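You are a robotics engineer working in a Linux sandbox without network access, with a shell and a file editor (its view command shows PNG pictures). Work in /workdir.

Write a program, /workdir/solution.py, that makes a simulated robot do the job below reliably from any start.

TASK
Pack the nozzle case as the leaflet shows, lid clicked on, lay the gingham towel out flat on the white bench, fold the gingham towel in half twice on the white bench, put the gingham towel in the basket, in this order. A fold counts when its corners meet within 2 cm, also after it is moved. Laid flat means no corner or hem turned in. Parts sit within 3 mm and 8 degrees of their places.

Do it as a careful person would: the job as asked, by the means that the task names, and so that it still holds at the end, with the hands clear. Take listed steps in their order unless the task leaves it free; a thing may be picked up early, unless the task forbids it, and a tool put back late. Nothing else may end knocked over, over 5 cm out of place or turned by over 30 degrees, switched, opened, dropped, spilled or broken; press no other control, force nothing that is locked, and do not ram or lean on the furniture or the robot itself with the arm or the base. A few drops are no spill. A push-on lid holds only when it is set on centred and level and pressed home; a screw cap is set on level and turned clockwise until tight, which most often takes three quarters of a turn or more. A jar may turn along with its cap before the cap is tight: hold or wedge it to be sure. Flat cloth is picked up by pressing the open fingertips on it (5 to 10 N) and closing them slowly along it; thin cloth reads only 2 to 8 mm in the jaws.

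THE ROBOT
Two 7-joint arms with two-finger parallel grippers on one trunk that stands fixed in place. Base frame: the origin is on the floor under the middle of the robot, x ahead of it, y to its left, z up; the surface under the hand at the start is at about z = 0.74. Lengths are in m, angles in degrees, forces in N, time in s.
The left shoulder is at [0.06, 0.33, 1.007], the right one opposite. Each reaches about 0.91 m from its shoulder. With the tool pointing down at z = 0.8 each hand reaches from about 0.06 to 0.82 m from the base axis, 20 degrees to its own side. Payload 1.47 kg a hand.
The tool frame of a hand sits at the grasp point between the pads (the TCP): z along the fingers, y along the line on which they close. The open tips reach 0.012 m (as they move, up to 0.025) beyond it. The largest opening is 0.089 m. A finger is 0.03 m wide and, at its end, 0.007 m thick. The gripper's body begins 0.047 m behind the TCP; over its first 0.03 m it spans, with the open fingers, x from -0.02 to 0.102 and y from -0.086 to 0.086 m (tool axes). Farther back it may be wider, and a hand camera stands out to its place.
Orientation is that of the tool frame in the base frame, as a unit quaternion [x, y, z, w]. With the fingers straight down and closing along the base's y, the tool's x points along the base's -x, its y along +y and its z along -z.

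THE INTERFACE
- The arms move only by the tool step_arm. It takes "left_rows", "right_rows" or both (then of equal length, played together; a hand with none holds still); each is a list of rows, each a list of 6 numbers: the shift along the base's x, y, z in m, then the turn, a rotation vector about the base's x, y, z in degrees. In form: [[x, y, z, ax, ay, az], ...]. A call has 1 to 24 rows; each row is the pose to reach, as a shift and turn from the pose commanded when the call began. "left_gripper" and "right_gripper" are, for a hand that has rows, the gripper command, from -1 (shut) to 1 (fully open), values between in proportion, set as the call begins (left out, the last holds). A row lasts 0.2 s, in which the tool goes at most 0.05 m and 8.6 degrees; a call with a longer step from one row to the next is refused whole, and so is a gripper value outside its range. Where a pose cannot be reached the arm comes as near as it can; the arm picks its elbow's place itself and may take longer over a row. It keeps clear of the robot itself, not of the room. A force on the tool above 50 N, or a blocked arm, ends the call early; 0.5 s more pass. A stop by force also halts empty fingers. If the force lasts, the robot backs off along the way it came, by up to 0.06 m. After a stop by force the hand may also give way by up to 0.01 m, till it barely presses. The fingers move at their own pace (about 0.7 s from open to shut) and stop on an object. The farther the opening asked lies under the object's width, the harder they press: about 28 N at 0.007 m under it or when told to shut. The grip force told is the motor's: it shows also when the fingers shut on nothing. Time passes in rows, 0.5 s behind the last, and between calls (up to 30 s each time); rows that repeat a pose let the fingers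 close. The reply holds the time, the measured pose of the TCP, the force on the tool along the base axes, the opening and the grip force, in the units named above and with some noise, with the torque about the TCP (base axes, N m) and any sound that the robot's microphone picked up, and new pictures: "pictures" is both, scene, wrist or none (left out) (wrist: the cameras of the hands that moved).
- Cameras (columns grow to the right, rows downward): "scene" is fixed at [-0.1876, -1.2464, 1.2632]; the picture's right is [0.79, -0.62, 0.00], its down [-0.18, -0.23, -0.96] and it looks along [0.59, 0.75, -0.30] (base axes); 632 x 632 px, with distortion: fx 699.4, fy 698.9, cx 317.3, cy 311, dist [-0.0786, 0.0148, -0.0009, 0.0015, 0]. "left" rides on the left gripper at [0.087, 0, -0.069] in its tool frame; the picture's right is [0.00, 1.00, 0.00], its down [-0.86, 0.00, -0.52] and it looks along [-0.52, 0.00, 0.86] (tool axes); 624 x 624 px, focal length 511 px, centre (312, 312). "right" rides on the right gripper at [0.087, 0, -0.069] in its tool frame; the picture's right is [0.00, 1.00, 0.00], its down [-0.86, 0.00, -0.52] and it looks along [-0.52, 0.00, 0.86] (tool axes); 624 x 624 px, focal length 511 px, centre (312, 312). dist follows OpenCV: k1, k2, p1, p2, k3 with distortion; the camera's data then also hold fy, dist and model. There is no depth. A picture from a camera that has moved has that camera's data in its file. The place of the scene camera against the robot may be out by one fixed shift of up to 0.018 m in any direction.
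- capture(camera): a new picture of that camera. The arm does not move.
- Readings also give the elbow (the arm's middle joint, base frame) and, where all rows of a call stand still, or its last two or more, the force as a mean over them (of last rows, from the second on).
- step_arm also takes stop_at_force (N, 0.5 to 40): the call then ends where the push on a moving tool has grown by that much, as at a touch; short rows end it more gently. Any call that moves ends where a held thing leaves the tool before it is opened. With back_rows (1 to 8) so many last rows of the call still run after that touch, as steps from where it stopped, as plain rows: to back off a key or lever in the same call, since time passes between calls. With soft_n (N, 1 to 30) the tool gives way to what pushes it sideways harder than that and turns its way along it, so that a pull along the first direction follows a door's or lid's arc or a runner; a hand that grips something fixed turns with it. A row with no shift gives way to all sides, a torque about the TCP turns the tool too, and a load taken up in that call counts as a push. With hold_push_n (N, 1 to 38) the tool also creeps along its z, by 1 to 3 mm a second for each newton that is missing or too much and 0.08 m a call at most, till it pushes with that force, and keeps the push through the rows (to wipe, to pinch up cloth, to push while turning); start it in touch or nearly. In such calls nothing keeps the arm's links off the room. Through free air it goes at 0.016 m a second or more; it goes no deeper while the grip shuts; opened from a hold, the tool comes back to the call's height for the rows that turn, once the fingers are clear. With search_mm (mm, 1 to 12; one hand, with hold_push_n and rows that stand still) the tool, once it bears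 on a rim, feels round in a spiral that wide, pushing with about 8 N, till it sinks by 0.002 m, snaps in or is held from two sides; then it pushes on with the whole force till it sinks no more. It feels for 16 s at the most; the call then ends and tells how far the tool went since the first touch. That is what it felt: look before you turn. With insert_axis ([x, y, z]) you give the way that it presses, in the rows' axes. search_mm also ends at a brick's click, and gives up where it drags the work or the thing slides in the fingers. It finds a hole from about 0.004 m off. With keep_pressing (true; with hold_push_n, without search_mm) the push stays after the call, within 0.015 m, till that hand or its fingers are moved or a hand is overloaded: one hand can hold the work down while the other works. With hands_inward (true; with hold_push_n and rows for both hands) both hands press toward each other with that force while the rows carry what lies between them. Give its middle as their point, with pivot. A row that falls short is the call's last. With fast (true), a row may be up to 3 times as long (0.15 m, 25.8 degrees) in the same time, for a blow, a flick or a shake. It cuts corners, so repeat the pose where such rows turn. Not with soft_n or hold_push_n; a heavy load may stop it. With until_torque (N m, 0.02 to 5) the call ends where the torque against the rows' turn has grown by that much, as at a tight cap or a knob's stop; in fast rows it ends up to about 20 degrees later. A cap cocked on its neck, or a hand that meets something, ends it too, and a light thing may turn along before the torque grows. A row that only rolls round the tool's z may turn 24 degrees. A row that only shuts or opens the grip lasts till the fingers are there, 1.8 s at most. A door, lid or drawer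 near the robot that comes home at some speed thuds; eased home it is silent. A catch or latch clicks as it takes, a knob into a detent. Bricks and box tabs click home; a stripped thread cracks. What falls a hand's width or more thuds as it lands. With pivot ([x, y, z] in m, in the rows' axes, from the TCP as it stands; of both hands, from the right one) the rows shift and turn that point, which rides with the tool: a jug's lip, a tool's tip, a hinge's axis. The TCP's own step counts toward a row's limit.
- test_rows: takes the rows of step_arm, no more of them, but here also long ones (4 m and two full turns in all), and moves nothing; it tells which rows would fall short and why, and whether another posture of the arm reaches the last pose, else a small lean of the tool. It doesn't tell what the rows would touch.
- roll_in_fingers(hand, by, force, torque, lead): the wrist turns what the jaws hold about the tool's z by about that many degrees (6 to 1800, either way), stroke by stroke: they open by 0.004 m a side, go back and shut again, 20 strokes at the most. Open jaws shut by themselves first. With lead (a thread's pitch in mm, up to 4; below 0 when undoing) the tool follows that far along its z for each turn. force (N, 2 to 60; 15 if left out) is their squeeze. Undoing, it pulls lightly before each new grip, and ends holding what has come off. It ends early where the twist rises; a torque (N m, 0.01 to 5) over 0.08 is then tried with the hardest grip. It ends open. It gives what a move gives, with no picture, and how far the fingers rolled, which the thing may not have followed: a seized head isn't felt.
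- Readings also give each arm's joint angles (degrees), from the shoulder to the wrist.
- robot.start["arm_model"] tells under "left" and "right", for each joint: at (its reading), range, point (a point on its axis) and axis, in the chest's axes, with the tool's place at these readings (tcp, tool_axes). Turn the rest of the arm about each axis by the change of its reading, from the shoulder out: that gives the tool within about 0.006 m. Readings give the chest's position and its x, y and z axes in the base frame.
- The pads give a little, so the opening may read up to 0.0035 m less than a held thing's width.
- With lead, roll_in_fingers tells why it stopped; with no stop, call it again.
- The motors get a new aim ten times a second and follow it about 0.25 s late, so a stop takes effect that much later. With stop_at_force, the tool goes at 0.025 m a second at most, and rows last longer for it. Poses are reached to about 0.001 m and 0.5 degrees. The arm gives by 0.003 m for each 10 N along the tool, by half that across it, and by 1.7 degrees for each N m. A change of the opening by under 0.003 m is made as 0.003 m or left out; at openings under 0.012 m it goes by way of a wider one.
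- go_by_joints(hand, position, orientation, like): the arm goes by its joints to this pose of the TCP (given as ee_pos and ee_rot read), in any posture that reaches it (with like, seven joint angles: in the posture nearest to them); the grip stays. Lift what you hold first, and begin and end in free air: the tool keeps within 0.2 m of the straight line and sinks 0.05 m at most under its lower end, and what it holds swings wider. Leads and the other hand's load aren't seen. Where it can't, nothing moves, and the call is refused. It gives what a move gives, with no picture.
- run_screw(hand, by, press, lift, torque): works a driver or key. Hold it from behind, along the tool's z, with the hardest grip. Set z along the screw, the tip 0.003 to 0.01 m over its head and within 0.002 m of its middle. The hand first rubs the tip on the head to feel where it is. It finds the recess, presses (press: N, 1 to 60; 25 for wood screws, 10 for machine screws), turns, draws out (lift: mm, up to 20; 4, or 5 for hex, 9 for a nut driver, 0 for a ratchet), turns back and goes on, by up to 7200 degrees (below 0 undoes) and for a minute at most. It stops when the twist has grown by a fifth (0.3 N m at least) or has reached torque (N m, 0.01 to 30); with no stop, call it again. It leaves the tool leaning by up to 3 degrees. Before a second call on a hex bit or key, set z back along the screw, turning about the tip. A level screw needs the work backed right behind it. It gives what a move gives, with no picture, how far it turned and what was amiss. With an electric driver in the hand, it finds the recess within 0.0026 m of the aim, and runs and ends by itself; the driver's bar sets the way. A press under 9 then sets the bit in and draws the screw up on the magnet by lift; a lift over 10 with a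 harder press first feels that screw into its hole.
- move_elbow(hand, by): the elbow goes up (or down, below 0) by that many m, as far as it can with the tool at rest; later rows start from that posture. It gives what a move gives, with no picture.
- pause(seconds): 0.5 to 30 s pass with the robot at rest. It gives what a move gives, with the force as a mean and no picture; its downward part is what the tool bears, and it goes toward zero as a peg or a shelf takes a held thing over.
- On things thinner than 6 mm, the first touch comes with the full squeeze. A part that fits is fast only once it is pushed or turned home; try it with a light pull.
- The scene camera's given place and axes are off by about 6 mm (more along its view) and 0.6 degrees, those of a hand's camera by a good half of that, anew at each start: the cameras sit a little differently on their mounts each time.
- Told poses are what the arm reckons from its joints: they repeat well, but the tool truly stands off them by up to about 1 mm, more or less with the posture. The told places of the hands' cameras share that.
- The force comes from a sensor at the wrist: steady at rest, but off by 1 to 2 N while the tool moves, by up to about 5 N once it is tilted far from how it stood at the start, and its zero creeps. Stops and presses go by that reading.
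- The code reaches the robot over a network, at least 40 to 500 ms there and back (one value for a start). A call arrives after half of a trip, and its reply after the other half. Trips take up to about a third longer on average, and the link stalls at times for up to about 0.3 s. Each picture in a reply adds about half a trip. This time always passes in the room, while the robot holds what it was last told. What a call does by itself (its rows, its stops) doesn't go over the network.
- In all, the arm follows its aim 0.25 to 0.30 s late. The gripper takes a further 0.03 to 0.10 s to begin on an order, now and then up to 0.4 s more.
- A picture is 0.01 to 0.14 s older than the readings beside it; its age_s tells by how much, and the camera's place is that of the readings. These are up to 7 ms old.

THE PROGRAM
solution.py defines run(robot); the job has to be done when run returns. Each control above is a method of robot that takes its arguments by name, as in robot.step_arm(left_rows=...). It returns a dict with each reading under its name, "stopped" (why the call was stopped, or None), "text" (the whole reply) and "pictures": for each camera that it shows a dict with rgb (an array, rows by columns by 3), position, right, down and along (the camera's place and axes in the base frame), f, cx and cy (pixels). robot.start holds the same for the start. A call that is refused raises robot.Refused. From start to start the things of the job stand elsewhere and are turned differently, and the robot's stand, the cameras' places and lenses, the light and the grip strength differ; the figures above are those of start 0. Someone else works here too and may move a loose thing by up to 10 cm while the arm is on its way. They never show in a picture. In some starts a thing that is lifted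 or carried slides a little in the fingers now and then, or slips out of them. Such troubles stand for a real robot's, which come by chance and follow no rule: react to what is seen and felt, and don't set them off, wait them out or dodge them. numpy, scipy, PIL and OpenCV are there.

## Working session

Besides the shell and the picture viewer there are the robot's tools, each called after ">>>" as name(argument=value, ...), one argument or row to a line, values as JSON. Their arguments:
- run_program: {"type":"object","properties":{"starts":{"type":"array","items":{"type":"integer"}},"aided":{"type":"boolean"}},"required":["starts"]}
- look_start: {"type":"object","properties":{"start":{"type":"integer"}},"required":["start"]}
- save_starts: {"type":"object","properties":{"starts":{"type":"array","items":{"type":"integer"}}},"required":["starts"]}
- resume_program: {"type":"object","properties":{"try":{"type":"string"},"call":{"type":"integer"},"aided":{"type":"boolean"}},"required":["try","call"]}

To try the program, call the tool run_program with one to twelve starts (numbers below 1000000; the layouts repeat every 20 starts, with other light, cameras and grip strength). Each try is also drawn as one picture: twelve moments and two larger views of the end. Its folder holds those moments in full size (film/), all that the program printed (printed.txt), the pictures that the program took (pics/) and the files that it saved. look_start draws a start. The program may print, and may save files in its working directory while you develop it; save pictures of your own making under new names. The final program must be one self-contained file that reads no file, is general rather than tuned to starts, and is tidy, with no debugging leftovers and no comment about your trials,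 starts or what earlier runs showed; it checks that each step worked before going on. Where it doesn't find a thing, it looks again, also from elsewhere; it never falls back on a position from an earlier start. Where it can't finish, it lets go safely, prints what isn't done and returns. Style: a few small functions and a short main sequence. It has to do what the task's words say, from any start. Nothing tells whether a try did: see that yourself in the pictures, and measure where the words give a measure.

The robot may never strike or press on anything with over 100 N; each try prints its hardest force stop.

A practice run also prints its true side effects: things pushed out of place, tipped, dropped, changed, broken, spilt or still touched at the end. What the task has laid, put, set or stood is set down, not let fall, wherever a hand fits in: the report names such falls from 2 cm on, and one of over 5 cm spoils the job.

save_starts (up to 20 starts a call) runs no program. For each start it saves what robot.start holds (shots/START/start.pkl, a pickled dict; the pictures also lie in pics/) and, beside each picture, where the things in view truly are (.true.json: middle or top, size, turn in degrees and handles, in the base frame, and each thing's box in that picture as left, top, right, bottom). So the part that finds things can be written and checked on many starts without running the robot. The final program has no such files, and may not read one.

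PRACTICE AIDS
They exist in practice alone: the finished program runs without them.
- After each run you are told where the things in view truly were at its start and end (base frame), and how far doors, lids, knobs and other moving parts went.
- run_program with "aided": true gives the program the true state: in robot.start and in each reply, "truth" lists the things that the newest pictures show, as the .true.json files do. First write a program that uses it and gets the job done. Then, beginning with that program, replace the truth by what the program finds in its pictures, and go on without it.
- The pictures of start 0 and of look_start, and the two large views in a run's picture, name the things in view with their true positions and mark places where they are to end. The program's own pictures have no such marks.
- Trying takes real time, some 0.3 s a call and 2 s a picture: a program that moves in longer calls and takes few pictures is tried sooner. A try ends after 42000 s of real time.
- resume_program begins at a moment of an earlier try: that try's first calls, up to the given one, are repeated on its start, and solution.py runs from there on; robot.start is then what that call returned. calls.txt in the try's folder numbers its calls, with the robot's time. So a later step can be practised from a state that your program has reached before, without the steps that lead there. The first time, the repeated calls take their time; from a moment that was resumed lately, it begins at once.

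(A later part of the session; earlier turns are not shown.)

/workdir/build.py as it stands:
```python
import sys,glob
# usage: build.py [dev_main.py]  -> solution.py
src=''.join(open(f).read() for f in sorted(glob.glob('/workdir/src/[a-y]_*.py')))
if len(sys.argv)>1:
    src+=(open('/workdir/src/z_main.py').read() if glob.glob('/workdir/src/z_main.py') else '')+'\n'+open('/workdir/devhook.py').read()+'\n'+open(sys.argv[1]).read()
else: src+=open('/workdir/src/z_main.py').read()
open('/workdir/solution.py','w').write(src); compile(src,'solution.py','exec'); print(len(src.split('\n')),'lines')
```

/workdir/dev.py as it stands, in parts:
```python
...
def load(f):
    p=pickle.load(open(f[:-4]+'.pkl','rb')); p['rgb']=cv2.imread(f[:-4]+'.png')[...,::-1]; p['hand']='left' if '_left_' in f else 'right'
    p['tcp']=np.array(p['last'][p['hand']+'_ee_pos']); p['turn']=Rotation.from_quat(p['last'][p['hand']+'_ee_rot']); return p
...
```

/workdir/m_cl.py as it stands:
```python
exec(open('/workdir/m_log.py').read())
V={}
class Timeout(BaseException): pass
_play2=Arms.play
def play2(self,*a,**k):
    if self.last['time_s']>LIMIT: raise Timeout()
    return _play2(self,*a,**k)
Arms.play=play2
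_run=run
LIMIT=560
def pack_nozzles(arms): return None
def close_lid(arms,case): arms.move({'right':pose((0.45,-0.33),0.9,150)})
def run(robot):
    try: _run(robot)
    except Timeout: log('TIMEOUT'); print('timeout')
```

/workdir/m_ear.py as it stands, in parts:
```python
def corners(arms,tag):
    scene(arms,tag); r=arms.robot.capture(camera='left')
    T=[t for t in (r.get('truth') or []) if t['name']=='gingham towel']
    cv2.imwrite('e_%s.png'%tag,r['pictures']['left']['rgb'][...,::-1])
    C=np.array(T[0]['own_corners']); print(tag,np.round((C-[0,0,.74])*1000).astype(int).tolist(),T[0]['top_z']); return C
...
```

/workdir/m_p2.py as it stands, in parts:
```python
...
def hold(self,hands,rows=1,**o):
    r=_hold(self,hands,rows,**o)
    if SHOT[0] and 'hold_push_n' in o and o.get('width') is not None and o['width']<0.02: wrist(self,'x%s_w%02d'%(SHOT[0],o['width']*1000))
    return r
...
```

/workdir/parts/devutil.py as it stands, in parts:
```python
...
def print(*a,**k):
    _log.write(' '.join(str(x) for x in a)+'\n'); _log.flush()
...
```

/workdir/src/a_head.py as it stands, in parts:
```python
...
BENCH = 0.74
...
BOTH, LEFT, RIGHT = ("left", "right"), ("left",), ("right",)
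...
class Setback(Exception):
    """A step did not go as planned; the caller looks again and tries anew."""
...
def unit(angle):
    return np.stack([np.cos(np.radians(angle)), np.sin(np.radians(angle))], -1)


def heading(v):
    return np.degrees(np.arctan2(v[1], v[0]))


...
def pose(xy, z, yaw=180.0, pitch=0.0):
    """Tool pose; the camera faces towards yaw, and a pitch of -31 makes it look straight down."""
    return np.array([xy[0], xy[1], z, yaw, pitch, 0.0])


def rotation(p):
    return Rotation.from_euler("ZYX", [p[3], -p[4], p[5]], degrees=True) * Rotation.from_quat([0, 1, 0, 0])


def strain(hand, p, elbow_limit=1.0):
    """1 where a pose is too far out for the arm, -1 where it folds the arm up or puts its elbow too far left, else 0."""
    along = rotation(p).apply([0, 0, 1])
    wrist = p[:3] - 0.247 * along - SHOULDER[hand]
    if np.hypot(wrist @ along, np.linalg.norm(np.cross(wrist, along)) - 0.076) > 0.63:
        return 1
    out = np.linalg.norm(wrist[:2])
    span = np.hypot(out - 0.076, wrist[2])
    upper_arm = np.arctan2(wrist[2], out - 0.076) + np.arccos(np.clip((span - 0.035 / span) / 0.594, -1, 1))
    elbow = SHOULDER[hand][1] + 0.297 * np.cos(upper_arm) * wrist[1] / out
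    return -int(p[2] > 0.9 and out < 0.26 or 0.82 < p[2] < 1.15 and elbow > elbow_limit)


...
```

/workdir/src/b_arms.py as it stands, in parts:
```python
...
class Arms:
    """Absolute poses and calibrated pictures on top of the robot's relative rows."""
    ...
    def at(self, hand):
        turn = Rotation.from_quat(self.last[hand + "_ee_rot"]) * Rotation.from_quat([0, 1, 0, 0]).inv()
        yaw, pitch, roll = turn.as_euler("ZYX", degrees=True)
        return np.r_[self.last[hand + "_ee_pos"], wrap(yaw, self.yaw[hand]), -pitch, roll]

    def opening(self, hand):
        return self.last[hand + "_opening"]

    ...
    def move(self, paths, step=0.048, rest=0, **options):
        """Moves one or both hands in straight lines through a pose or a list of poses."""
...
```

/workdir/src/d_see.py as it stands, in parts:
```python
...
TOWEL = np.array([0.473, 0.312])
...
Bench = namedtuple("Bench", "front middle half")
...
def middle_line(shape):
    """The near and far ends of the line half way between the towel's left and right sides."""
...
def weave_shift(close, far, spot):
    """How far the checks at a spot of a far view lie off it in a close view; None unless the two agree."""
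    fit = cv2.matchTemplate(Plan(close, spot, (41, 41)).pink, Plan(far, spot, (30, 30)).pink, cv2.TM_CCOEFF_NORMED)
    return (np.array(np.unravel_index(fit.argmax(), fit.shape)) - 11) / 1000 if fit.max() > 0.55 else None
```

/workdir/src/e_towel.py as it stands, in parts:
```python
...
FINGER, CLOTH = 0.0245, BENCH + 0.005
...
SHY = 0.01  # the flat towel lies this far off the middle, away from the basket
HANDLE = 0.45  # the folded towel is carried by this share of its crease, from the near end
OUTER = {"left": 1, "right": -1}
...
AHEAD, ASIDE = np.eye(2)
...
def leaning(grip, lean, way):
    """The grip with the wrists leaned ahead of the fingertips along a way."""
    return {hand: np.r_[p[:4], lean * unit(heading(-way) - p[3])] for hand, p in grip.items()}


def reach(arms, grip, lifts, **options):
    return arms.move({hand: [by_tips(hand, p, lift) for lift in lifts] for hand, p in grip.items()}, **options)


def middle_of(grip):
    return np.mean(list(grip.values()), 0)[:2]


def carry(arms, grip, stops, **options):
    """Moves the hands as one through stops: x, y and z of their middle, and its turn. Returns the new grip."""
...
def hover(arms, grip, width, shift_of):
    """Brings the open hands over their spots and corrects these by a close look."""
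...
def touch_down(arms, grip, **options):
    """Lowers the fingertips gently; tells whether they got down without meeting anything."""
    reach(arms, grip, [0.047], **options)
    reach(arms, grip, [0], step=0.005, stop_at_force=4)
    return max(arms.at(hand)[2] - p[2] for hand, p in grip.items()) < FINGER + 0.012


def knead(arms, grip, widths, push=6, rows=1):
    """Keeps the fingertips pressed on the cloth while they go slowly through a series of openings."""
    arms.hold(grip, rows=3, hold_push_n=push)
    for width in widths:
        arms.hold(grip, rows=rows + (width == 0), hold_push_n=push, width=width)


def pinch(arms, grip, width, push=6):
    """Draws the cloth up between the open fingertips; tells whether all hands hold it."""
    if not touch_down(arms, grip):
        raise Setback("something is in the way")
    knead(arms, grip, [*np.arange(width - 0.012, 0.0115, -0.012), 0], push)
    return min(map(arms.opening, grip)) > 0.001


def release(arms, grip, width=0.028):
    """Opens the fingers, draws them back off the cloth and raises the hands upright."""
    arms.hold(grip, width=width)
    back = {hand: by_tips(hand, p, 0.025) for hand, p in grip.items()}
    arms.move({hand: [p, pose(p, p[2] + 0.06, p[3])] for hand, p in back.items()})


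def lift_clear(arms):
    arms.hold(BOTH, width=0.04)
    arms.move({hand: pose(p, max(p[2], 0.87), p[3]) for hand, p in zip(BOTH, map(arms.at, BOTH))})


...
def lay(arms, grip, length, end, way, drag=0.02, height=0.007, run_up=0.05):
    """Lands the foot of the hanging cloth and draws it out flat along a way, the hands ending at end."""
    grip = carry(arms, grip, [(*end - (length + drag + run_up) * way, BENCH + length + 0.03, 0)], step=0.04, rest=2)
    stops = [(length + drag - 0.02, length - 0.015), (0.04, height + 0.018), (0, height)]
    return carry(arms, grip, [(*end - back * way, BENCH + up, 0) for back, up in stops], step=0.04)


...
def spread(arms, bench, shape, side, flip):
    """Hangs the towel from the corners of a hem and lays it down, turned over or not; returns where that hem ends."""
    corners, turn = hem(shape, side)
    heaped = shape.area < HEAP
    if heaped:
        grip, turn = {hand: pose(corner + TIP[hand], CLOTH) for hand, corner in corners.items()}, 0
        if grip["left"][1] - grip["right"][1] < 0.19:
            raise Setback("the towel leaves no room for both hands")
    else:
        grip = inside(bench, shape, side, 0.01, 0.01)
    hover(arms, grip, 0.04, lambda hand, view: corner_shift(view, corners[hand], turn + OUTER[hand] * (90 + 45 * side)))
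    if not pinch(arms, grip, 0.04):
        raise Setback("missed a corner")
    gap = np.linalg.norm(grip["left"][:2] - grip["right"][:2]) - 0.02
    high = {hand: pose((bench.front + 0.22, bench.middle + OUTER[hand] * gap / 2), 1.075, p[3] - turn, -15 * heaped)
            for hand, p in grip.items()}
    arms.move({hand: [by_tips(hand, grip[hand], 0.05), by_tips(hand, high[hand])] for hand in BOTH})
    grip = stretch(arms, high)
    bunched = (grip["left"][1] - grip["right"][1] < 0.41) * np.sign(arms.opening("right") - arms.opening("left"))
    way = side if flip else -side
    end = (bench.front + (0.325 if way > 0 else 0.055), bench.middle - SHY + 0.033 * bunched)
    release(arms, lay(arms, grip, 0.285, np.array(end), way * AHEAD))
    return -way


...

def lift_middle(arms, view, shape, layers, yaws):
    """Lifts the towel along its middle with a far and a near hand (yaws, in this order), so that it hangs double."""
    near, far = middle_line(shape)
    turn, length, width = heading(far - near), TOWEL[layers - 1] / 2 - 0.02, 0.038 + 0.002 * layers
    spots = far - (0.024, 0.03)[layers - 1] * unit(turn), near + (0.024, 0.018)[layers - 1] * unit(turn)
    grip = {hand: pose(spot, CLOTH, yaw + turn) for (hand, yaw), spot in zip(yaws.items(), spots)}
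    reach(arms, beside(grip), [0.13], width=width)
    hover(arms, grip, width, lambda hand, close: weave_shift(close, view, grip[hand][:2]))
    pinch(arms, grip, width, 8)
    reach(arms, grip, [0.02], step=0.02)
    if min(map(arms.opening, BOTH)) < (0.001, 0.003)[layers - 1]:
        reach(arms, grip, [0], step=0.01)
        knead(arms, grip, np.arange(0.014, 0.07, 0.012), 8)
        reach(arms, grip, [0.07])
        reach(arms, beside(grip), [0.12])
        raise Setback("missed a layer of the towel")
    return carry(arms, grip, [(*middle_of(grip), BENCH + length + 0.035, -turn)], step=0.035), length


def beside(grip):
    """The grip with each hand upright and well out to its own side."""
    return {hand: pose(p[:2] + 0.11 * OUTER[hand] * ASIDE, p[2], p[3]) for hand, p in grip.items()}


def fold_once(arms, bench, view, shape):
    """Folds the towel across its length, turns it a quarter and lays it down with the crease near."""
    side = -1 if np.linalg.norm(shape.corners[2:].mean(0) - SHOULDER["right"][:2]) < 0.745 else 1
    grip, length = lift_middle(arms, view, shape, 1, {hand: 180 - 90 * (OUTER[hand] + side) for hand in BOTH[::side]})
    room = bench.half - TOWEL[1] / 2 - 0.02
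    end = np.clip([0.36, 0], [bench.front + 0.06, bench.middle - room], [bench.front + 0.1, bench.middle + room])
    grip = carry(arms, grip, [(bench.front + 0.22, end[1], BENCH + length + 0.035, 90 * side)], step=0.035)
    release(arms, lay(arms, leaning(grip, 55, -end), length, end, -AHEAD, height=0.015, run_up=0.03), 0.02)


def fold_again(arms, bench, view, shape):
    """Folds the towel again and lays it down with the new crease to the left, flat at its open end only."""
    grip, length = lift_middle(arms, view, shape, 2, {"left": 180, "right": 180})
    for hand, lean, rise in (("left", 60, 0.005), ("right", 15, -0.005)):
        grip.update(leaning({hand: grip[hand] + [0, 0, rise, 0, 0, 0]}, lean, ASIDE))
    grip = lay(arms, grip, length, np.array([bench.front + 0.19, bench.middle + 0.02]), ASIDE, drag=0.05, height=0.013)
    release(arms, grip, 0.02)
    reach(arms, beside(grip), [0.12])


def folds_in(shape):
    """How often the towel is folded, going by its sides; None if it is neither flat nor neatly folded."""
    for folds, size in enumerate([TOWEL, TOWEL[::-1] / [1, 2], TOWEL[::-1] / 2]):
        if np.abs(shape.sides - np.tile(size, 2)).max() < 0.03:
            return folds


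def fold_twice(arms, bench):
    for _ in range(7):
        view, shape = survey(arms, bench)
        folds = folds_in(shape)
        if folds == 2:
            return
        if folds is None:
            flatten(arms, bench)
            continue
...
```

```bash
cd /workdir && python3 -c "
import pickle,numpy as np
L=pickle.load(open('layouts.pkl','rb'))
for n in range(20):
    l=L[n]; f=l['front']-.005; m=(l['tray']+l['basket'])/2; h=abs(l['tray']-l['basket'])/2
    far=np.array([f+.345,m-.01]); print(n,'%.3f %.3f %.3f'%(f,m,h),'dR %.3f dL %.3f'%(np.linalg.norm(far-[.06,-.33]),np.linalg.norm(far-[.06,.33])))
q=pickle.load(open('runs/026_start1116/012_scene_pinched1.pkl','rb'))['last']; print({k:v for k,v in q.items() if 'joint' in k or 'ee_' in k})
"; cat runs/026_start1116/printed.txt | tail -30 | cut -c1-400; tail -5 runs/026_start1116/calls.txt | cut -c1-300; ls runs/026_start1116/pics | tail -5;  ls runs/026_start1116/film
```

```text
0 0.251 0.068 0.278 dR 0.662 dL 0.601
1 0.301 0.050 0.290 dR 0.693 dL 0.654
2 0.301 0.000 0.252 dR 0.668 dL 0.677
3 0.251 0.000 0.285 dR 0.624 dL 0.635
4 0.251 -0.053 0.278 dR 0.599 dL 0.665
5 0.301 -0.010 0.275 dR 0.663 dL 0.683
6 0.251 0.174 0.273 dR 0.729 dL 0.561
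7 0.251 0.118 0.250 dR 0.692 dL 0.580
8 0.251 0.086 0.271 dR 0.672 dL 0.593
9 0.301 0.002 0.270 dR 0.668 dL 0.677
10 0.301 0.071 0.246 dR 0.705 dL 0.645
11 0.251 0.064 0.249 dR 0.660 dL 0.603
12 0.351 0.009 0.257 dR 0.716 dL 0.717
13 0.201 -0.014 0.265 dR 0.574 dL 0.601
14 0.401 0.095 0.280 dR 0.802 dL 0.729
15 0.251 0.093 0.278 dR 0.677 dL 0.590
16 0.351 -0.037 0.248 dR 0.696 dL 0.739
17 0.301 0.080 0.252 dR 0.710 dL 0.641
18 0.201 0.133 0.275 dR 0.664 dL 0.528
19 0.251 0.099 0.284 dR 0.681 dL 0.588
{'left_ee_pos': [0.4082, -0.0371, 0.7658], 'left_ee_rot': [1.0, 0.003, -0.004, 0.003], 'left_joint angles': [-101.8, -29.7, 147.4, 119.2, 26.6, 38.3, 28.0], 'right_ee_pos': [0.6701, -0.0362, 0.7664], 'right_ee_rot': [0.002, 1.0, 0.001, 0.005], 'right_joint angles': [-138.8, -57.8, 154.7, 67.4, 24.7, 59.4, -165.7], "left joints allow a turn about the tool's z of": [220.0, -170.0], "right joints allow a turn about the tool's z of": [60.0, -20.0]}
timeout
204 409.3 s step_arm
205 413.6 s step_arm
206 414.6 s move_elbow
207 416.3 s step_arm
208 418.7 s step_arm
226_left.png
237_left.json
237_left.png
246_left.json
246_left.png
00_0s.png
01_22s.png
02_50s.png
03_71s.png
04_97s.png
05_124s.png
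06_155s.png
07_201s.png
08_251s.png
09_297s.png
10_354s.png
11_419s.png
```

```bash
cd /workdir && cp -r src src_bak_026 && sed -n 1,60p m_p2.py | cut -c1-260; grep -n "MISS\|SETBACK" runs/026_start11*/log.txt | cut -c1-160
```

```text
exec(open('/workdir/m_cl.py').read())
LIMIT=620
SHOT=[None]
def wrist(arms,tag):
    r=arms.robot.capture(camera='left'); name,q=save(arms,'left',r['pictures']['left'],tag); pickle.dump(q,open(name+'.pkl','wb'))
_hold=Arms.hold
def hold(self,hands,rows=1,**o):
    r=_hold(self,hands,rows,**o)
    if SHOT[0] and 'hold_push_n' in o and o.get('width') is not None and o['width']<0.02: wrist(self,'x%s_w%02d'%(SHOT[0],o['width']*1000))
    return r
Arms.hold=hold
def row_line(shape,row):
    near, far = shape.corners[:2].mean(0), shape.corners[2:].mean(0)
    axes, length = unit(heading(far - near) + np.array([0, 90])), np.linalg.norm(far - near)
    local = (shape.outline - near) @ axes.T
    local = local[np.abs(local[:, 0] / length - 0.5) < 0.4]
    s=np.sign(row); line=np.polyfit(*local[local[:,1]*s>0].T,1)-[0,s*(10-abs(row))*.0156]
    return [near + np.array([along, np.polyval(line, along)]) @ axes for along in (0, length)]
def test_pinch(arms,bench,view,shape,row,width,push,tag):
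    near,far=row_line(shape,row); turn=heading(far-near); STAGE[0]=tag
    grip={'left':pose(far-.03*unit(turn),CLOTH,180+turn),'right':pose(near+.018*unit(turn),CLOTH,180+turn)}
    log('TEST',tag,row,width,push)
    reach(arms, beside(grip), [0.13], width=width)
    try:
        hover(arms, grip, width, lambda hand, close: weave_shift(close, view, grip[hand][:2]))
        SHOT[0]=tag; pinch(arms,grip,width,push); SHOT[0]=None
        reach(arms, grip, [0.02], step=0.02); wrist(arms,'x%s_up'%tag)
        log('LIFTED',tag,'%.1f %.1f'%(arms.opening('left')*1000,arms.opening('right')*1000))
        reach(arms, grip, [0], step=0.01)
        knead(arms, grip, np.arange(0.014, 0.07, 0.012), 8)
    except Setback as e: log('TESTFAIL',e); SHOT[0]=None; arms.hold(BOTH,width=.04)
    reach(arms, grip, [0.07]); reach(arms, beside(grip), [0.12]); TAG[0]='test'+tag
DONE=[0]
_fold_again=fold_again
def fold_again(arms,bench,view,shape):
    if not DONE[0]:
        DONE[0]=1; conds=[(.037,8),(.042,15)][::1 if START%2 else -1]
        for row,(w,push),tag in zip((5,-5),conds,'AB'):
            test_pinch(arms,bench,view,shape,row,w,push,tag); view,shape=survey(arms,bench)
    SHOT[0]='R'
    try: _fold_again(arms,bench,view,shape)
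    finally: SHOT[0]=None
NFLAT=[0]
_flatten=flatten
def flatten(arms,bench):
    NFLAT[0]+=1
    if DONE[0]: raise Timeout()
    return _flatten(arms,bench)
_spread=spread
def spread(arms,*a):
    if arms.last['time_s']>400: raise Timeout()
    return _spread(arms,*a)
runs/026_start1102/log.txt:244:MISS fold_again missed a layer of the towel
runs/026_start1102/log.txt:245:SETBACK fold_again Setback('missed a layer of the towel')
runs/026_start1106/log.txt:146:MISS fold_once missed a layer of the towel
runs/026_start1106/log.txt:147:SETBACK fold_once Setback('missed a layer of the towel')
runs/026_start1107/log.txt:249:MISS fold_again missed a layer of the towel
runs/026_start1107/log.txt:250:SETBACK fold_again Setback('missed a layer of the towel')
runs/026_start1107/log.txt:308:MISS take_crease missed the crease
runs/026_start1107/log.txt:330:MISS take_crease missed the crease
runs/026_start1107/log.txt:352:MISS take_crease missed the crease
runs/026_start1107/log.txt:374:MISS take_crease missed the crease
runs/026_start1107/log.txt:377:SETBACK stow Setback('the towel does not come along')
runs/026_start1107/log.txt:400:MISS take_crease missed the crease
runs/026_start1107/log.txt:422:MISS take_crease missed the crease
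runs/026_start1107/log.txt:444:MISS take_crease missed the crease
runs/026_start1111/log.txt:233:MISS fold_again missed a layer of the towel
runs/026_start1111/log.txt:234:SETBACK fold_again Setback('missed a layer of the towel')
runs/026_start1113/log.txt:236:MISS fold_again missed a layer of the towel
runs/026_start1113/log.txt:237:SETBACK fold_again Setback('missed a layer of the towel')
runs/026_start1116/log.txt:200:MISS fold_once a pose was out of reach
runs/026_start1116/log.txt:201:SETBACK fold_once Setback('a pose was out of reach')
runs/026_start1116/log.txt:204:MISS lay a pose was out of reach
runs/026_start1116/log.txt:205:SETBACK put_down Setback('a pose was out of reach')
runs/026_start1118/log.txt:247:MISS fold_again missed a layer of the towel
runs/026_start1118/log.txt:248:SETBACK fold_again Setback('missed a layer of the towel')
```

```bash
cd /workdir && sed -n 236,335p runs/026_start1107/log.txt | cut -c1-200
```

```text
    331.0 l[0.5386, 0.0417, 0.7673]y176 F[-1.7, 0.2, 7.8] o2.4 e[0.23, 0.22, 1.23] r[0.3529, 0.0594, 0.7677]y176 F[0.5, -2.1, 8.3] o9.2 e[0.18, -0.22, 1.26] w0.000 {'hold_push_n': 8} 
SCENE 027_scene_pinched2
     TRUE towel [[0.579, 0.177, 0.741], [0.576, 0.184, 0.741], [0.562, -0.101, 0.743], [0.569, -0.082, 0.746]] top 0.763 open 0.45
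    332.5 l[0.5361, 0.0454, 0.7842]y176 F[-0.5, -0.6, -0.2] o2.4 e[0.22, 0.22, 1.23] r[0.3488, 0.0565, 0.7848]y176 F[0.9, -0.6, -0.5] o8.8 e[0.17, -0.23, 1.26]   
    333.6 l[0.5369, 0.0438, 0.7698]y176 F[-0.2, 0.3, 1.4] o2.4 e[0.23, 0.22, 1.23] r[0.3512, 0.0585, 0.7711]y176 F[0.4, -0.6, 2.7] o8.8 e[0.17, -0.22, 1.26]   
    334.9 l[0.5381, 0.0426, 0.7673]y176 F[-2.1, 1.4, 7.5] o2.4 e[0.23, 0.22, 1.23] r[0.3523, 0.0592, 0.7695]y176 F[0.8, -0.3, 5.3] o9.2 e[0.18, -0.22, 1.26]  {'hold_push_n': 8} 
    336.3 l[0.5386, 0.0424, 0.7675]y176 F[-1.0, 0.4, 8.0] o13.2 e[0.23, 0.22, 1.23] r[0.3516, 0.0588, 0.7679]y176 F[-0.1, -1.4, 7.6] o12.8 e[0.18, -0.22, 1.26] w0.014 {'hold_push_n': 8} 
    337.6 l[0.5392, 0.0418, 0.7673]y176 F[0.2, 0.2, 7.5] o26.0 e[0.23, 0.22, 1.23] r[0.3517, 0.059, 0.7677]y176 F[0.5, -0.7, 6.7] o26.0 e[0.18, -0.22, 1.26] w0.026 {'hold_push_n': 8} 
    338.7 l[0.5387, 0.0423, 0.7664]y176 F[-0.3, 0.1, 7.1] o38.5 e[0.23, 0.22, 1.23] r[0.3517, 0.059, 0.767]y176 F[-0.1, -1.0, 7.6] o38.1 e[0.18, -0.22, 1.26] w0.038 {'hold_push_n': 8} 
    339.7 l[0.5379, 0.0429, 0.765]y176 F[-1.8, 0.7, 7.5] o50.8 e[0.23, 0.22, 1.23] r[0.3513, 0.0587, 0.7653]y176 F[0.2, -0.6, 5.7] o50.4 e[0.18, -0.22, 1.26] w0.050 {'hold_push_n': 8} 
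    341.3 l[0.5374, 0.0424, 0.7628]y176 F[-1.4, -0.2, 5.5] o62.5 e[0.23, 0.22, 1.23] r[0.3511, 0.0583, 0.7636]y176 F[-0.8, -1.6, 7.8] o59.6 e[0.18, -0.22, 1.26] w0.062 {'hold_push_n': 8} 
    342.9 l[0.537, 0.0449, 0.8369]y176 F[-0.1, 0.1, 0.3] o62.0 e[0.2, 0.24, 1.25] r[0.351, 0.0574, 0.8359]y176 F[0.4, -0.6, -0.1] o62.0 e[0.15, -0.25, 1.28]   
    344.3 l[0.5368, 0.1536, 0.8896]y176 F[0.2, -0.2, 0.5] o62.0 e[0.16, 0.28, 1.28] r[0.3508, -0.0529, 0.89]y176 F[0.3, -0.4, -0.3] o62.0 e[0.07, -0.31, 1.3]   
MISS fold_again missed a layer of the towel
SETBACK fold_again Setback('missed a layer of the towel')
STEP put_down 344.3
    345.4 l[0.5369, 0.1534, 0.8897]y176 F[0.4, 0.0, 0.3] o40.0 e[0.16, 0.28, 1.28] r[0.3507, -0.0527, 0.8899]y176 F[0.3, -0.5, -0.5] o40.0 e[0.07, -0.31, 1.3] w0.040  
    346.3 l[0.5369, 0.1533, 0.8889]y176 F[0.0, 0.1, 0.0] o40.0 e[0.16, 0.28, 1.28] r[0.3507, -0.0527, 0.8899]y176 F[0.2, -0.4, -0.4] o40.0 e[0.07, -0.31, 1.3]   
    348.7 l[0.3427, 0.1213, 1.1991]y180 F[-0.6, -0.1, 0.6] o88.9 e[-0.06, 0.4, 1.27] r[0.3994, -0.3393, 0.9198]y180 F[0.2, -0.3, -0.4] o88.9 e[-0.0, -0.36, 1.3] w0.089  
LOOK 029_left_overview t= 349.5 real=7386 mountq 0.91
     TRUE towel [[0.573, 0.191, 0.742], [0.572, 0.198, 0.741], [0.561, -0.116, 0.744], [0.568, -0.095, 0.744]] top 0.759 open 0.49
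    352.5 l[0.4483, 0.2707, 0.9502]y180 F[-0.1, 0.0, 0.2] o88.9 e[0.05, 0.36, 1.3]   
STATE fold2miss [285, 228, 309, 233] [5, 4, 10, 5] 0.486
STEP fold_again 352.5
    355.4 l[0.5369, 0.1549, 0.8994]y176 F[0.0, 0.1, 0.5] o42.5 e[0.16, 0.28, 1.28] r[0.3559, -0.0542, 0.8998]y177 F[0.2, -0.5, -0.1] o42.5 e[0.06, -0.31, 1.3] w0.042  
    356.8 l[0.5373, 0.0435, 0.8492]y176 F[-0.6, 0.0, 0.2] o42.5 e[0.2, 0.23, 1.25] r[0.3552, 0.0549, 0.8492]y177 F[0.4, -0.6, -0.7] o42.5 e[0.14, -0.25, 1.28] w0.042  
  > weave_shift (  [0.5372 0.044 ]) = [-0.002 -0.001]
  > weave_shift (  [0.3553 0.0552]) = [-0.002 -0.001]
    358.7 l[0.5361, 0.0432, 0.8172]y177 F[-0.1, -0.2, 0.8] o42.5 e[0.2, 0.22, 1.24] r[0.3534, 0.0542, 0.8165]y176 F[0.0, -0.5, -0.1] o42.5 e[0.16, -0.24, 1.28]   
    361.5 l[0.5344, 0.0427, 0.7686]y177 F[-0.1, -0.2, 0.5] o42.5 e[0.22, 0.21, 1.23] r[0.3534, 0.0542, 0.7691]y177 F[0.2, -0.5, -0.3] o42.5 e[0.18, -0.22, 1.26]  {'stop_at_force': 4} 
  > touch_down ( {l:[  0.5352   0.043    0.745  176.5023   0.       0.    ] r:[  0.3533   0.0542   0.745  176.5023   0.       0.    ]}) = True
    362.8 l[0.5358, 0.0423, 0.7663]y176 F[-1.9, 1.1, 8.5] o42.9 e[0.22, 0.21, 1.23] r[0.3541, 0.0554, 0.7664]y177 F[-1.0, -1.8, 8.7] o42.9 e[0.18, -0.22, 1.26]  {'hold_push_n': 8} 
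    363.8 l[0.5371, 0.042, 0.7674]y177 F[0.5, 1.0, 7.4] o29.9 e[0.22, 0.21, 1.23] r[0.3553, 0.0568, 0.7675]y177 F[0.0, -0.9, 9.6] o30.4 e[0.18, -0.22, 1.26] w0.030 {'hold_push_n': 8} 
    365.3 l[0.5368, 0.042, 0.7677]y177 F[-1.0, 1.0, 9.5] o17.2 e[0.22, 0.21, 1.23] r[0.3554, 0.0573, 0.768]y177 F[0.9, -0.6, 8.9] o17.6 e[0.18, -0.22, 1.26] w0.018 {'hold_push_n': 8} 
    367.2 l[0.5361, 0.0417, 0.7674]y177 F[-0.2, -0.1, 6.9] o3.5 e[0.22, 0.21, 1.23] r[0.3553, 0.0562, 0.7673]y177 F[0.4, -1.9, 7.9] o3.5 e[0.18, -0.22, 1.26] w0.000 {'hold_push_n': 8} 
SCENE 032_scene_pinched2
     TRUE towel [[0.581, 0.172, 0.742], [0.581, 0.179, 0.741], [0.567, -0.1, 0.743], [0.574, -0.079, 0.745]] top 0.761 open 0.45
    368.7 l[0.5334, 0.044, 0.7839]y176 F[-0.3, -0.1, 0.4] o3.5 e[0.21, 0.21, 1.23] r[0.3513, 0.052, 0.784]y176 F[0.6, -0.6, -0.5] o3.5 e[0.17, -0.23, 1.27]   
    370.5 l[0.5353, 0.0487, 0.9353]y180 F[-0.4, 0.1, -0.1] o3.5 e[0.17, 0.25, 1.27] r[0.3533, 0.0491, 0.9367]y180 F[0.5, -0.5, -0.6] o3.5 e[0.11, -0.28, 1.3]   
    373.4 l[0.5297, -0.0733, 0.9229]y180 F[-0.6, -0.5, 0.2] o3.5 e[0.2, 0.27, 1.26] r[0.3473, -0.0889, 0.924]y180 F[0.7, -0.5, -0.7] o3.5 e[0.07, -0.31, 1.3]   
SCENE 033_scene_hang2
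     TRUE towel [[0.562, -0.095, 0.752], [0.571, -0.092, 0.768], [0.571, -0.094, 0.768], [0.582, -0.121, 0.806]] top 0.923 open 0.08
    376.3 l[0.5295, 0.1622, 0.7709]y180 F[-0.3, -0.4, 0.5] o3.5 e[0.27, 0.32, 1.22] r[0.3465, 0.1474, 0.7721]y180 F[0.4, -0.6, 0.4] o3.5 e[0.21, -0.15, 1.19]   
SCENE 034_scene_laid2
     TRUE towel [[0.559, -0.008, 0.742], [0.568, 0.005, 0.744], [0.57, 0.003, 0.747], [0.579, 0.034, 0.75]] top 0.77 open 0.25
    377.8 l[0.5294, 0.1613, 0.7716]y180 F[0.2, -1.0, 1.8] o19.1 e[0.27, 0.32, 1.22] r[0.3464, 0.1472, 0.7721]y180 F[0.1, -0.7, -0.5] o19.6 e[0.21, -0.15, 1.19] w0.020  
    380.6 l[0.5298, 0.1845, 0.8414]y181 F[0.1, 0.0, 0.3] o19.6 e[0.17, 0.27, 1.28] r[0.3479, 0.1534, 0.8556]y180 F[0.5, -0.8, -0.3] o19.6 e[0.18, -0.2, 1.25]   
    382.0 l[0.5289, 0.2505, 0.9025]y180 F[0.2, 0.2, 0.2] o19.6 e[0.14, 0.31, 1.29] r[0.3465, 0.0307, 0.8923]y180 F[0.6, -0.5, -0.4] o19.6 e[0.11, -0.28, 1.3]   
    385.1 l[0.3439, 0.1213, 1.1978]y180 F[-0.2, -0.1, -0.1] o88.9 e[-0.05, 0.41, 1.27] r[0.3998, -0.3391, 0.9201]y180 F[0.3, -0.5, -0.3] o88.9 e[-0.0, -0.34, 1.3] w0.089  
LOOK 035_left_overview t= 385.9 real=8045 mountq 0.91
     TRUE towel [[0.559, -0.009, 0.742], [0.568, 0.005, 0.744], [0.57, 0.003, 0.747], [0.579, 0.033, 0.749]] top 0.761 open 0.27
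    389.0 l[0.4474, 0.2697, 0.9504]y180 F[-0.1, 0.3, 0.3] o88.9 e[0.05, 0.37, 1.3]   
STATE fold2 [150, 230, 171, 235] [7, 5, 17, 6] 0.267
STEP stow 389.0
    389.8 l[0.4475, 0.2697, 0.9505]y180 F[-0.3, 0.3, 0.3] o88.9 e[0.05, 0.37, 1.3] w0.089  
    392.1 l[0.379, 0.5115, 1.156]y180 F[-0.4, -0.1, 0.2] o88.9 e[-0.14, 0.44, 1.21]   
LOOK 036_left_look_around t= 392.9 real=8082 mountq 0.91
  > find_basket () = [ 0.4728  0.5078 -8.6045]
    398.0 l[0.3438, 0.1228, 1.1985]y180 F[-0.3, -0.3, 0.0] o88.9 e[-0.13, 0.23, 1.21] r[0.4003, -0.3388, 0.9202]y180 F[0.4, -0.6, -0.4] o88.9 e[-0.0, -0.34, 1.3] w0.089  
LOOK 037_left_overview t= 401.2 real=8127 mountq 0.91
    403.4 l[0.4487, 0.2714, 0.9508]y180 F[0.1, -0.4, 0.7] o88.9 e[0.05, 0.34, 1.3]   
STATE fold2 [151, 231, 171, 234] [7, 5, 16, 6] 0.267
    404.7 l[0.4398, 0.1839, 0.8379]y182 F[-0.1, 0.2, 0.4] o46.0 e[0.1, 0.32, 1.3] w0.046  
  > edge_shift ( [0.4406 0.159 ] 91.7135) = [-0.      0.0014]
    406.5 l[0.4397, 0.1736, 0.8188]y182 F[0.0, -0.2, 0.3] o46.0 e[0.12, 0.31, 1.3]   
    409.1 l[0.4412, 0.158, 0.7757]y182 F[-0.2, -0.4, 0.4] o46.0 e[0.15, 0.29, 1.29]  {'stop_at_force': 4} 
  > touch_down ( {l:[  0.4409   0.1495   0.7523 181.7135  -0.      20.    ]}) = True
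    410.2 l[0.44, 0.158, 0.7726]y182 F[-0.1, -0.4, 0.3] o29.9 e[0.16, 0.29, 1.29] w0.030  
    411.3 l[0.4406, 0.1575, 0.7702]y182 F[-0.1, -0.2, 0.2] o14.7 e[0.16, 0.29, 1.28] w0.015  
    412.4 l[0.441, 0.1576, 0.7697]y182 F[-0.4, -0.1, 2.5] o2.0 e[0.16, 0.29, 1.28] w0.000  
    413.6 l[0.4415, 0.1577, 0.7698]y182 F[0.6, 0.0, 3.1] o46.9 e[0.16, 0.29, 1.28] w0.046  
    415.1 l[0.4405, 0.1671, 0.852]y182 F[0.0, -0.5, 0.4] o46.4 e[0.11, 0.31, 1.3]   
MISS take_crease missed the crease
    416.3 l[0.4401, 0.1666, 0.8516]y182 F[-0.6, -0.3, 0.3] o40.5 e[0.11, 0.31, 1.3] r[0.4002, -0.3388, 0.9202]y180 F[0.5, -0.6, -0.4] o40.0 e[-0.0, -0.34, 1.3] w0.040  
    417.2 l[0.44, 0.1666, 0.8702]y182 F[0.0, 0.0, 0.2] o40.5 e[0.1, 0.32, 1.3] r[0.4002, -0.3389, 0.9202]y180 F[0.4, -0.7, -0.5] o40.0 e[-0.0, -0.34, 1.3]   
    418.5 l[0.4403, 0.1667, 0.8702]y182 F[0.0, 0.0, 0.5] o88.9 e[0.1, 0.32, 1.3] w0.089  
    421.1 l[0.3783, 0.511, 1.1562]y180 F[-0.6, 0.0, 0.0] o88.9 e[-0.14, 0.42, 1.21]   
LOOK 038_left_look_around t= 422.0 real=8336 mountq 0.91
     TRUE towel [[0.551, -0.007, 0.743], [0.561, 0.006, 0.744], [0.563, 0.004, 0.747], [0.572, 0.033, 0.75]] top 0.763 open 0.27
  > find_basket () = [ 0.4727  0.5079 -8.5308]
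    426.9 l[0.3437, 0.1221, 1.1986]y180 F[-0.2, -0.2, 0.0] o88.9 e[-0.13, 0.23, 1.21] r[0.4003, -0.3386, 0.9202]y180 F[0.4, -0.7, -0.1] o88.9 e[-0.0, -0.34, 1.3] w0.089  
LOOK 039_left_overview t= 430.2 real=8384 mountq 0.91
    432.4 l[0.449, 0.2714, 0.9499]y180 F[0.5, 0.0, 0.2] o88.9 e[0.05, 0.35, 1.3]   
STATE fold2miss [153, 231, 174, 233] [7, 3, 15, 9] 0.270
    434.2 l[0.4453, 0.185, 0.8411]y177 F[-0.2, -0.3, 0.4] o45.5 e[0.11, 0.32, 1.3] w0.046  
  > edge_shift ( [0.4458 0.1727] 87.2971) = [-0.     -0.0006]
    436.1 l[0.4463, 0.1773, 0.819]y177 F[-0.3, -0.4, 0.6] o45.5 e[0.12, 0.31, 1.3]   
    438.7 l[0.4455, 0.1659, 0.7723]y177 F[-0.1, 0.0, 0.2] o45.5 e[0.16, 0.28, 1.28]  {'stop_at_force': 4} 
  > touch_down ( {l:[  0.4453   0.1611   0.7487 177.2971  -0.      13.    ]}) = True
    439.8 l[0.446, 0.167, 0.7707]y177 F[-0.3, -0.5, -0.2] o29.7 e[0.16, 0.28, 1.28] w0.030  
    440.9 l[0.4452, 0.1666, 0.7698]y177 F[-0.2, -0.2, -0.1] o14.7 e[0.16, 0.28, 1.28] w0.015  
    441.9 l[0.4461, 0.1657, 0.7691]y177 F[-0.5, 0.2, 2.5] o2.0 e[0.16, 0.28, 1.28] w0.000  
    443.2 l[0.4463, 0.1662, 0.7686]y177 F[0.4, -0.5, 2.9] o46.0 e[0.16, 0.28, 1.28] w0.046  
    444.4 l[0.4455, 0.1729, 0.8519]y177 F[-0.1, -0.2, -0.1] o46.0 e[0.11, 0.31, 1.3]   
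MISS take_crease missed the crease
    445.7 l[0.4457, 0.1724, 0.8524]y177 F[-0.2, -0.4, 0.1] o40.0 e[0.11, 0.31, 1.3] r[0.4, -0.3389, 0.92]y180 F[0.4, -0.8, -0.2] o40.5 e[-0.0, -0.34, 1.3] w0.040  
    446.6 l[0.4454, 0.1724, 0.8705]y177 F[-0.2, -0.1, 0.2] o40.0 e[0.1, 0.32, 1.3] r[0.4, -0.3389, 0.92]y180 F[0.4, -0.9, -0.2] o40.5 e[-0.0, -0.34, 1.3]   
    447.9 l[0.4454, 0.1724, 0.8703]y177 F[-0.2, 0.0, 0.2] o88.9 e[0.1, 0.32, 1.3] w0.089  
    451.3 l[0.3795, 0.5098, 1.1548]y180 F[-0.4, 0.0, 0.2] o88.9 e[-0.13, 0.42, 1.21]   
LOOK 040_left_look_around t= 452.9 real=8592 mountq 0.91
```

```bash
cd /workdir && python3 - <<'EOF'
import re
p='src/e_towel.py'; s=open(p).read()
a=s.index('def pinch('); b=s.index('def release(')
s=s[:a]+'''def pinch(arms, grip, widths, push=6):
    """Draws the cloth up between the open fingertips."""
    if not touch_down(arms, grip):
        raise Setback("something is in the way")
    knead(arms, grip, widths, push)


'''+s[b:]
s=s.replace('''    if not pinch(arms, grip, 0.04):
        raise Setback("missed a corner")
''','''    pinch(arms, grip, (0.028, 0.016, 0))
    if min(map(arms.opening, BOTH)) < 0.001:
        raise Setback("missed a corner")
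''')
a=s.index('def lift_middle('); b=s.index('def folds_in(')
s=s[:a]+'''def beside(grip):
    """The grip with each hand upright and well out to its own side."""
    return {hand: pose(p[:2] + 0.11 * OUTER[hand] * ASIDE, p[2], p[3]) for hand, p in grip.items()}


def over_middle(arms, view, shape, yaws, insets):
    """Brings a far and a near hand (yaws, in this order) over the towel's middle line; returns the grip and its turn."""
    near, far = middle_line(shape)
    turn = heading(far - near)
    spots = far - insets[0] * unit(turn), near + insets[1] * unit(turn)
    grip = {hand: pose(spot, CLOTH, yaw + turn) for (hand, yaw), spot in zip(yaws.items(), spots)}
    reach(arms, beside(grip), [0.13], width=0.043)
    hover(arms, grip, 0.043, lambda hand, close: weave_shift(close, view, grip[hand][:2]))
    return {hand: p + [0, OUTER[hand] * GIVE, 0, 0, 0, 0] for hand, p in grip.items()}, turn


def check_hold(arms, grip, least):
    """Lifts the pinched cloth a little; if a hand holds less than its least thickness, both smooth it down again."""
    reach(arms, grip, [0.02], step=0.02)
    if any(arms.opening(hand) < thickness for hand, thickness in zip(BOTH, least)):
        reach(arms, grip, [0], step=0.01)
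        knead(arms, grip, np.arange(0.014, 0.07, 0.012), 8)
        reach(arms, grip, [0.07])
        reach(arms, beside(grip), [0.12])
        raise Setback("missed a layer of the towel")


def fold_once(arms, bench, view, shape):
    """Lifts the towel across its middle so that it hangs double, turns it a quarter and lays it down, crease near."""
    too_far = strain("right", pose(shape.corners[2:].mean(0) - 0.02 * AHEAD, CLOTH + FINGER)) > 0
    side, length = 1 if too_far else -1, TOWEL[0] / 2 - 0.02
    yaws = {hand: 180 - 90 * (OUTER[hand] + side) for hand in BOTH[::side]}
    grip, turn = over_middle(arms, view, shape, yaws, (0.024, 0.024))
    pinch(arms, grip, (0.031, 0.018, 0), 8)
    check_hold(arms, grip, (0.001, 0.001))
    room, top = bench.half - TOWEL[1] / 2 - 0.02, BENCH + length + 0.035
    end = np.clip([0.36, 0], [bench.front + 0.06, bench.middle - room], [bench.front + 0.1, bench.middle + room])
    stops = [(*middle_of(grip), top, 30 * side - turn), (bench.front + 0.22, end[1], top, 90 * side - turn)]
    grip = carry(arms, grip, stops, step=0.035)
    release(arms, lay(arms, leaning(grip, 55, -end), length, end, -AHEAD, height=0.015, run_up=0.03), 0.02)


def fold_again(arms, bench, view, shape):
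    """Folds the towel again and lays it down with the new crease to the left, flat at its open end only."""
    length = TOWEL[1] / 2 - 0.02
    grip, turn = over_middle(arms, view, shape, {"left": 180, "right": 180}, (0.03, 0.011))
    pinch(arms, grip, (0.035, 0.026, 0.017), 8)
    # Shutting under the full push would squeeze the inner layer out.
    arms.hold(BOTH, rows=4, hold_push_n=2)
    arms.hold(BOTH, rows=2, width=0)
    check_hold(arms, grip, (0.003, 0.001))
    grip = carry(arms, grip, [(*middle_of(grip), BENCH + length + 0.035, -turn)], step=0.035)
    for hand, lean, rise in (("left", 60, 0.005), ("right", 15, -0.005)):
        grip.update(leaning({hand: grip[hand] + [0, 0, rise, 0, 0, 0]}, lean, ASIDE))
    grip = lay(arms, grip, length, np.array([bench.front + 0.19, bench.middle + 0.02]), ASIDE, drag=0.05, height=0.013)
    release(arms, grip, 0.02)
    reach(arms, beside(grip), [0.12])


'''+s[b:]
s=s.replace('''HANDLE = 0.45''','''GIVE = 0.0015  # a pressing hand gives this far towards the other side
HANDLE = 0.45''')
open(p,'w').write(s)
p='src/a_head.py'; s=open(p).read()
s=s.replace("- 0.076) > 0.63:","- 0.076) > (0.64 if p[2] < 0.8 else 0.63):")
open(p,'w').write(s)
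EOF
cat > m_d1.py <<'EOF'
def rows_for(arms,paths):
    call={}
    for hand,ps in paths.items():
        here=arms.at(hand); call[hand+'_rows']=[np.r_[p[:3]-here[:3],(rotation(p)*rotation(here).inv()).as_rotvec(degrees=True)].tolist() for p in ps]
    return call
class Dry(Exception): pass
def dry(arms,f):
    got={}
    def play(rows,width=None,**o): got.update(rows); raise Dry()
    arms.play=play; keep=arms.raise_elbow; arms.raise_elbow=lambda:None
    try: f()
    except Dry: pass
    del arms.play, arms.raise_elbow
    r=arms.robot.test_rows(**rows_for(arms,{h:v[:24] for h,v in got.items()}))
    return len(got['left']),r['text'][:260].replace('\n',' ')
def run(robot):
    arms=Arms(robot); UP=0.03
    for n,(f,m,h) in ((16,(.351,-.027,.248)),(4,(.251,-.053,.278)),(13,(.201,-.014,.265))):
        b=Bench(f,m,h); arms.elbow_limit=m+h+.171
        arms.move({"left": pose((max(b.front + 0.2, 0.44), b.middle + 0.15), 0.95),"right": pose((max(b.front + 0.12, 0.4), b.middle - 0.46), 0.92)})
        grip={'right':pose((f+.317,m-.01),CLOTH+UP,360),'left':pose((f+.056,m-.01),CLOTH+UP,180)}
        try:
            reach(arms,beside(grip),[0.1],width=0); reach(arms,grip,[0.05,0])
            print(n,arms.last['left_joint angles'],arms.last['right_joint angles'],arms.last['left_elbow'],arms.last['right_elbow'])
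            top=BENCH+.2515; mid=middle_of(grip)
            for sw in (0,-30):
                print(' ',sw,dry(arms,lambda:carry(arms,grip,[(*mid,top,sw),(f+.22,0,top,-90)],step=.035)))
            g=carry(arms,grip,[(*mid,top,-30),(f+.22,0,top,-90)],step=.035); print('  real ok')
            arms.move({h:pose(arms.at(h)+[0,.1*OUTER[h],0,0,0,0],1.0) for h in BOTH})
        except Setback as e:
            print('  FAIL',e,arms.at('left').round(3),arms.at('right').round(3),arms.last['text'][:200]); lift_clear(arms); reach(arms,beside(grip),[0.12])
EOF
python3 build.py m_d1.py
```

```text
1143 lines
```

>>> run_program(
  starts=[1116],
  aided=true,
)

```text
start 1116: the program ran to its end; ended at 64 s after 25 calls; force stops 0; side effects: none; picture: runs/039_start1116/film.png
truly, at the start (base frame, m): nozzle case middle [0.601, -0.38, 0.76], turned -90.0 degrees; large piping nozzle middle [0.516, -0.316, 0.764], turned -90.0 degrees; large piping nozzle middle [0.451, -0.359, 0.764], turned -90.0 degrees; large piping nozzle middle [0.516, -0.402, 0.764], turned -90.0 degrees; large piping nozzle middle [0.451, -0.445, 0.764], turned -90.0 degrees; small piping nozzle middle [0.451, -0.316, 0.759], turned -90.0 degrees; small piping nozzle middle [0.516, -0.359, 0.759], turned -90.0 degrees; small piping nozzle middle [0.451, -0.402, 0.759], turned -90.0 degrees; small piping nozzle middle [0.516, -0.445, 0.759], turned -90.0 degrees; nozzle case lid middle [0.686, -0.38, 0.769], turned -90.0 degrees; gingham towel middle [0.554, -0.027, 0.762], its own corners [[0.541, -0.003, 0.741], [0.623, -0.15, 0.745], [0.474, -0.132, 0.741], [0.517, 0.143, 0.761]], 21% lying open; white bench top [0.696, -0.005, 0.74], turned -90.0 degrees; draining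 tray middle [0.561, -0.38, 0.744], turned -90.0 degrees; basket middle [0.541, 0.351, 0.762], turned -99.0 degrees
truly, at the end (base frame, m): nozzle case middle [0.601, -0.38, 0.76], turned -90.0 degrees; large piping nozzle middle [0.516, -0.316, 0.764], turned -90.0 degrees; large piping nozzle middle [0.451, -0.359, 0.764], turned -90.0 degrees; large piping nozzle middle [0.516, -0.402, 0.764], turned -90.0 degrees; large piping nozzle middle [0.451, -0.445, 0.764], turned -90.0 degrees; small piping nozzle middle [0.451, -0.316, 0.759], turned -90.0 degrees; small piping nozzle middle [0.516, -0.359, 0.759], turned -90.0 degrees; small piping nozzle middle [0.451, -0.402, 0.759], turned -90.0 degrees; small piping nozzle middle [0.516, -0.445, 0.759], turned -90.0 degrees; nozzle case lid middle [0.686, -0.38, 0.769], turned -90.0 degrees; gingham towel middle [0.554, -0.027, 0.761], its own corners [[0.541, -0.003, 0.741], [0.623, -0.151, 0.745], [0.472, -0.132, 0.741], [0.516, 0.143, 0.761]], 22% lying open; white bench top [0.696, -0.005, 0.74], turned -90.0 degrees; basket top [0.541, 0.351, 0.745], turned -99.0 degrees; basket middle [0.541, 0.351, 0.762], turned -99.0 degrees; draining tray middle [0.561, -0.38, 0.744], turned -90.0 degrees
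16 [42.7, 20.6, 4.1, 120.2, -2.2, 39.2, 48.1] [-1.0, 62.1, 47.9, 65.9, -44.2, 69.4, -134.8] [0.1688, 0.2241, 1.2631] [0.336, -0.2959, 1.1131]
  0 (21, 'every row is in reach')
  -30 (19, 'every row is in reach')
  real ok
4 [47.2, 14.6, 10.7, 129.5, -4.7, 36.1, 61.3] [2.1, 35.5, 29.7, 101.9, -22.6, 48.4, -137.5] [0.1369, 0.2321, 1.2769] [0.2659, -0.2969, 1.2189]
  0 (21, 'every row is in reach')
  -30 (19, 'every row is in reach')
  real ok
13 [45.4, 5.8, 15.4, 141.9, -2.9, 32.6, 63.4] [16.3, 29.4, 19.2, 108.4, -13.3, 44.5, -137.6] [0.1059, 0.263, 1.2931] [0.2348, -0.2608, 1.238]
  0 (21, 'every row is in reach')
  -30 (19, 'every row is in reach')
  real ok
```

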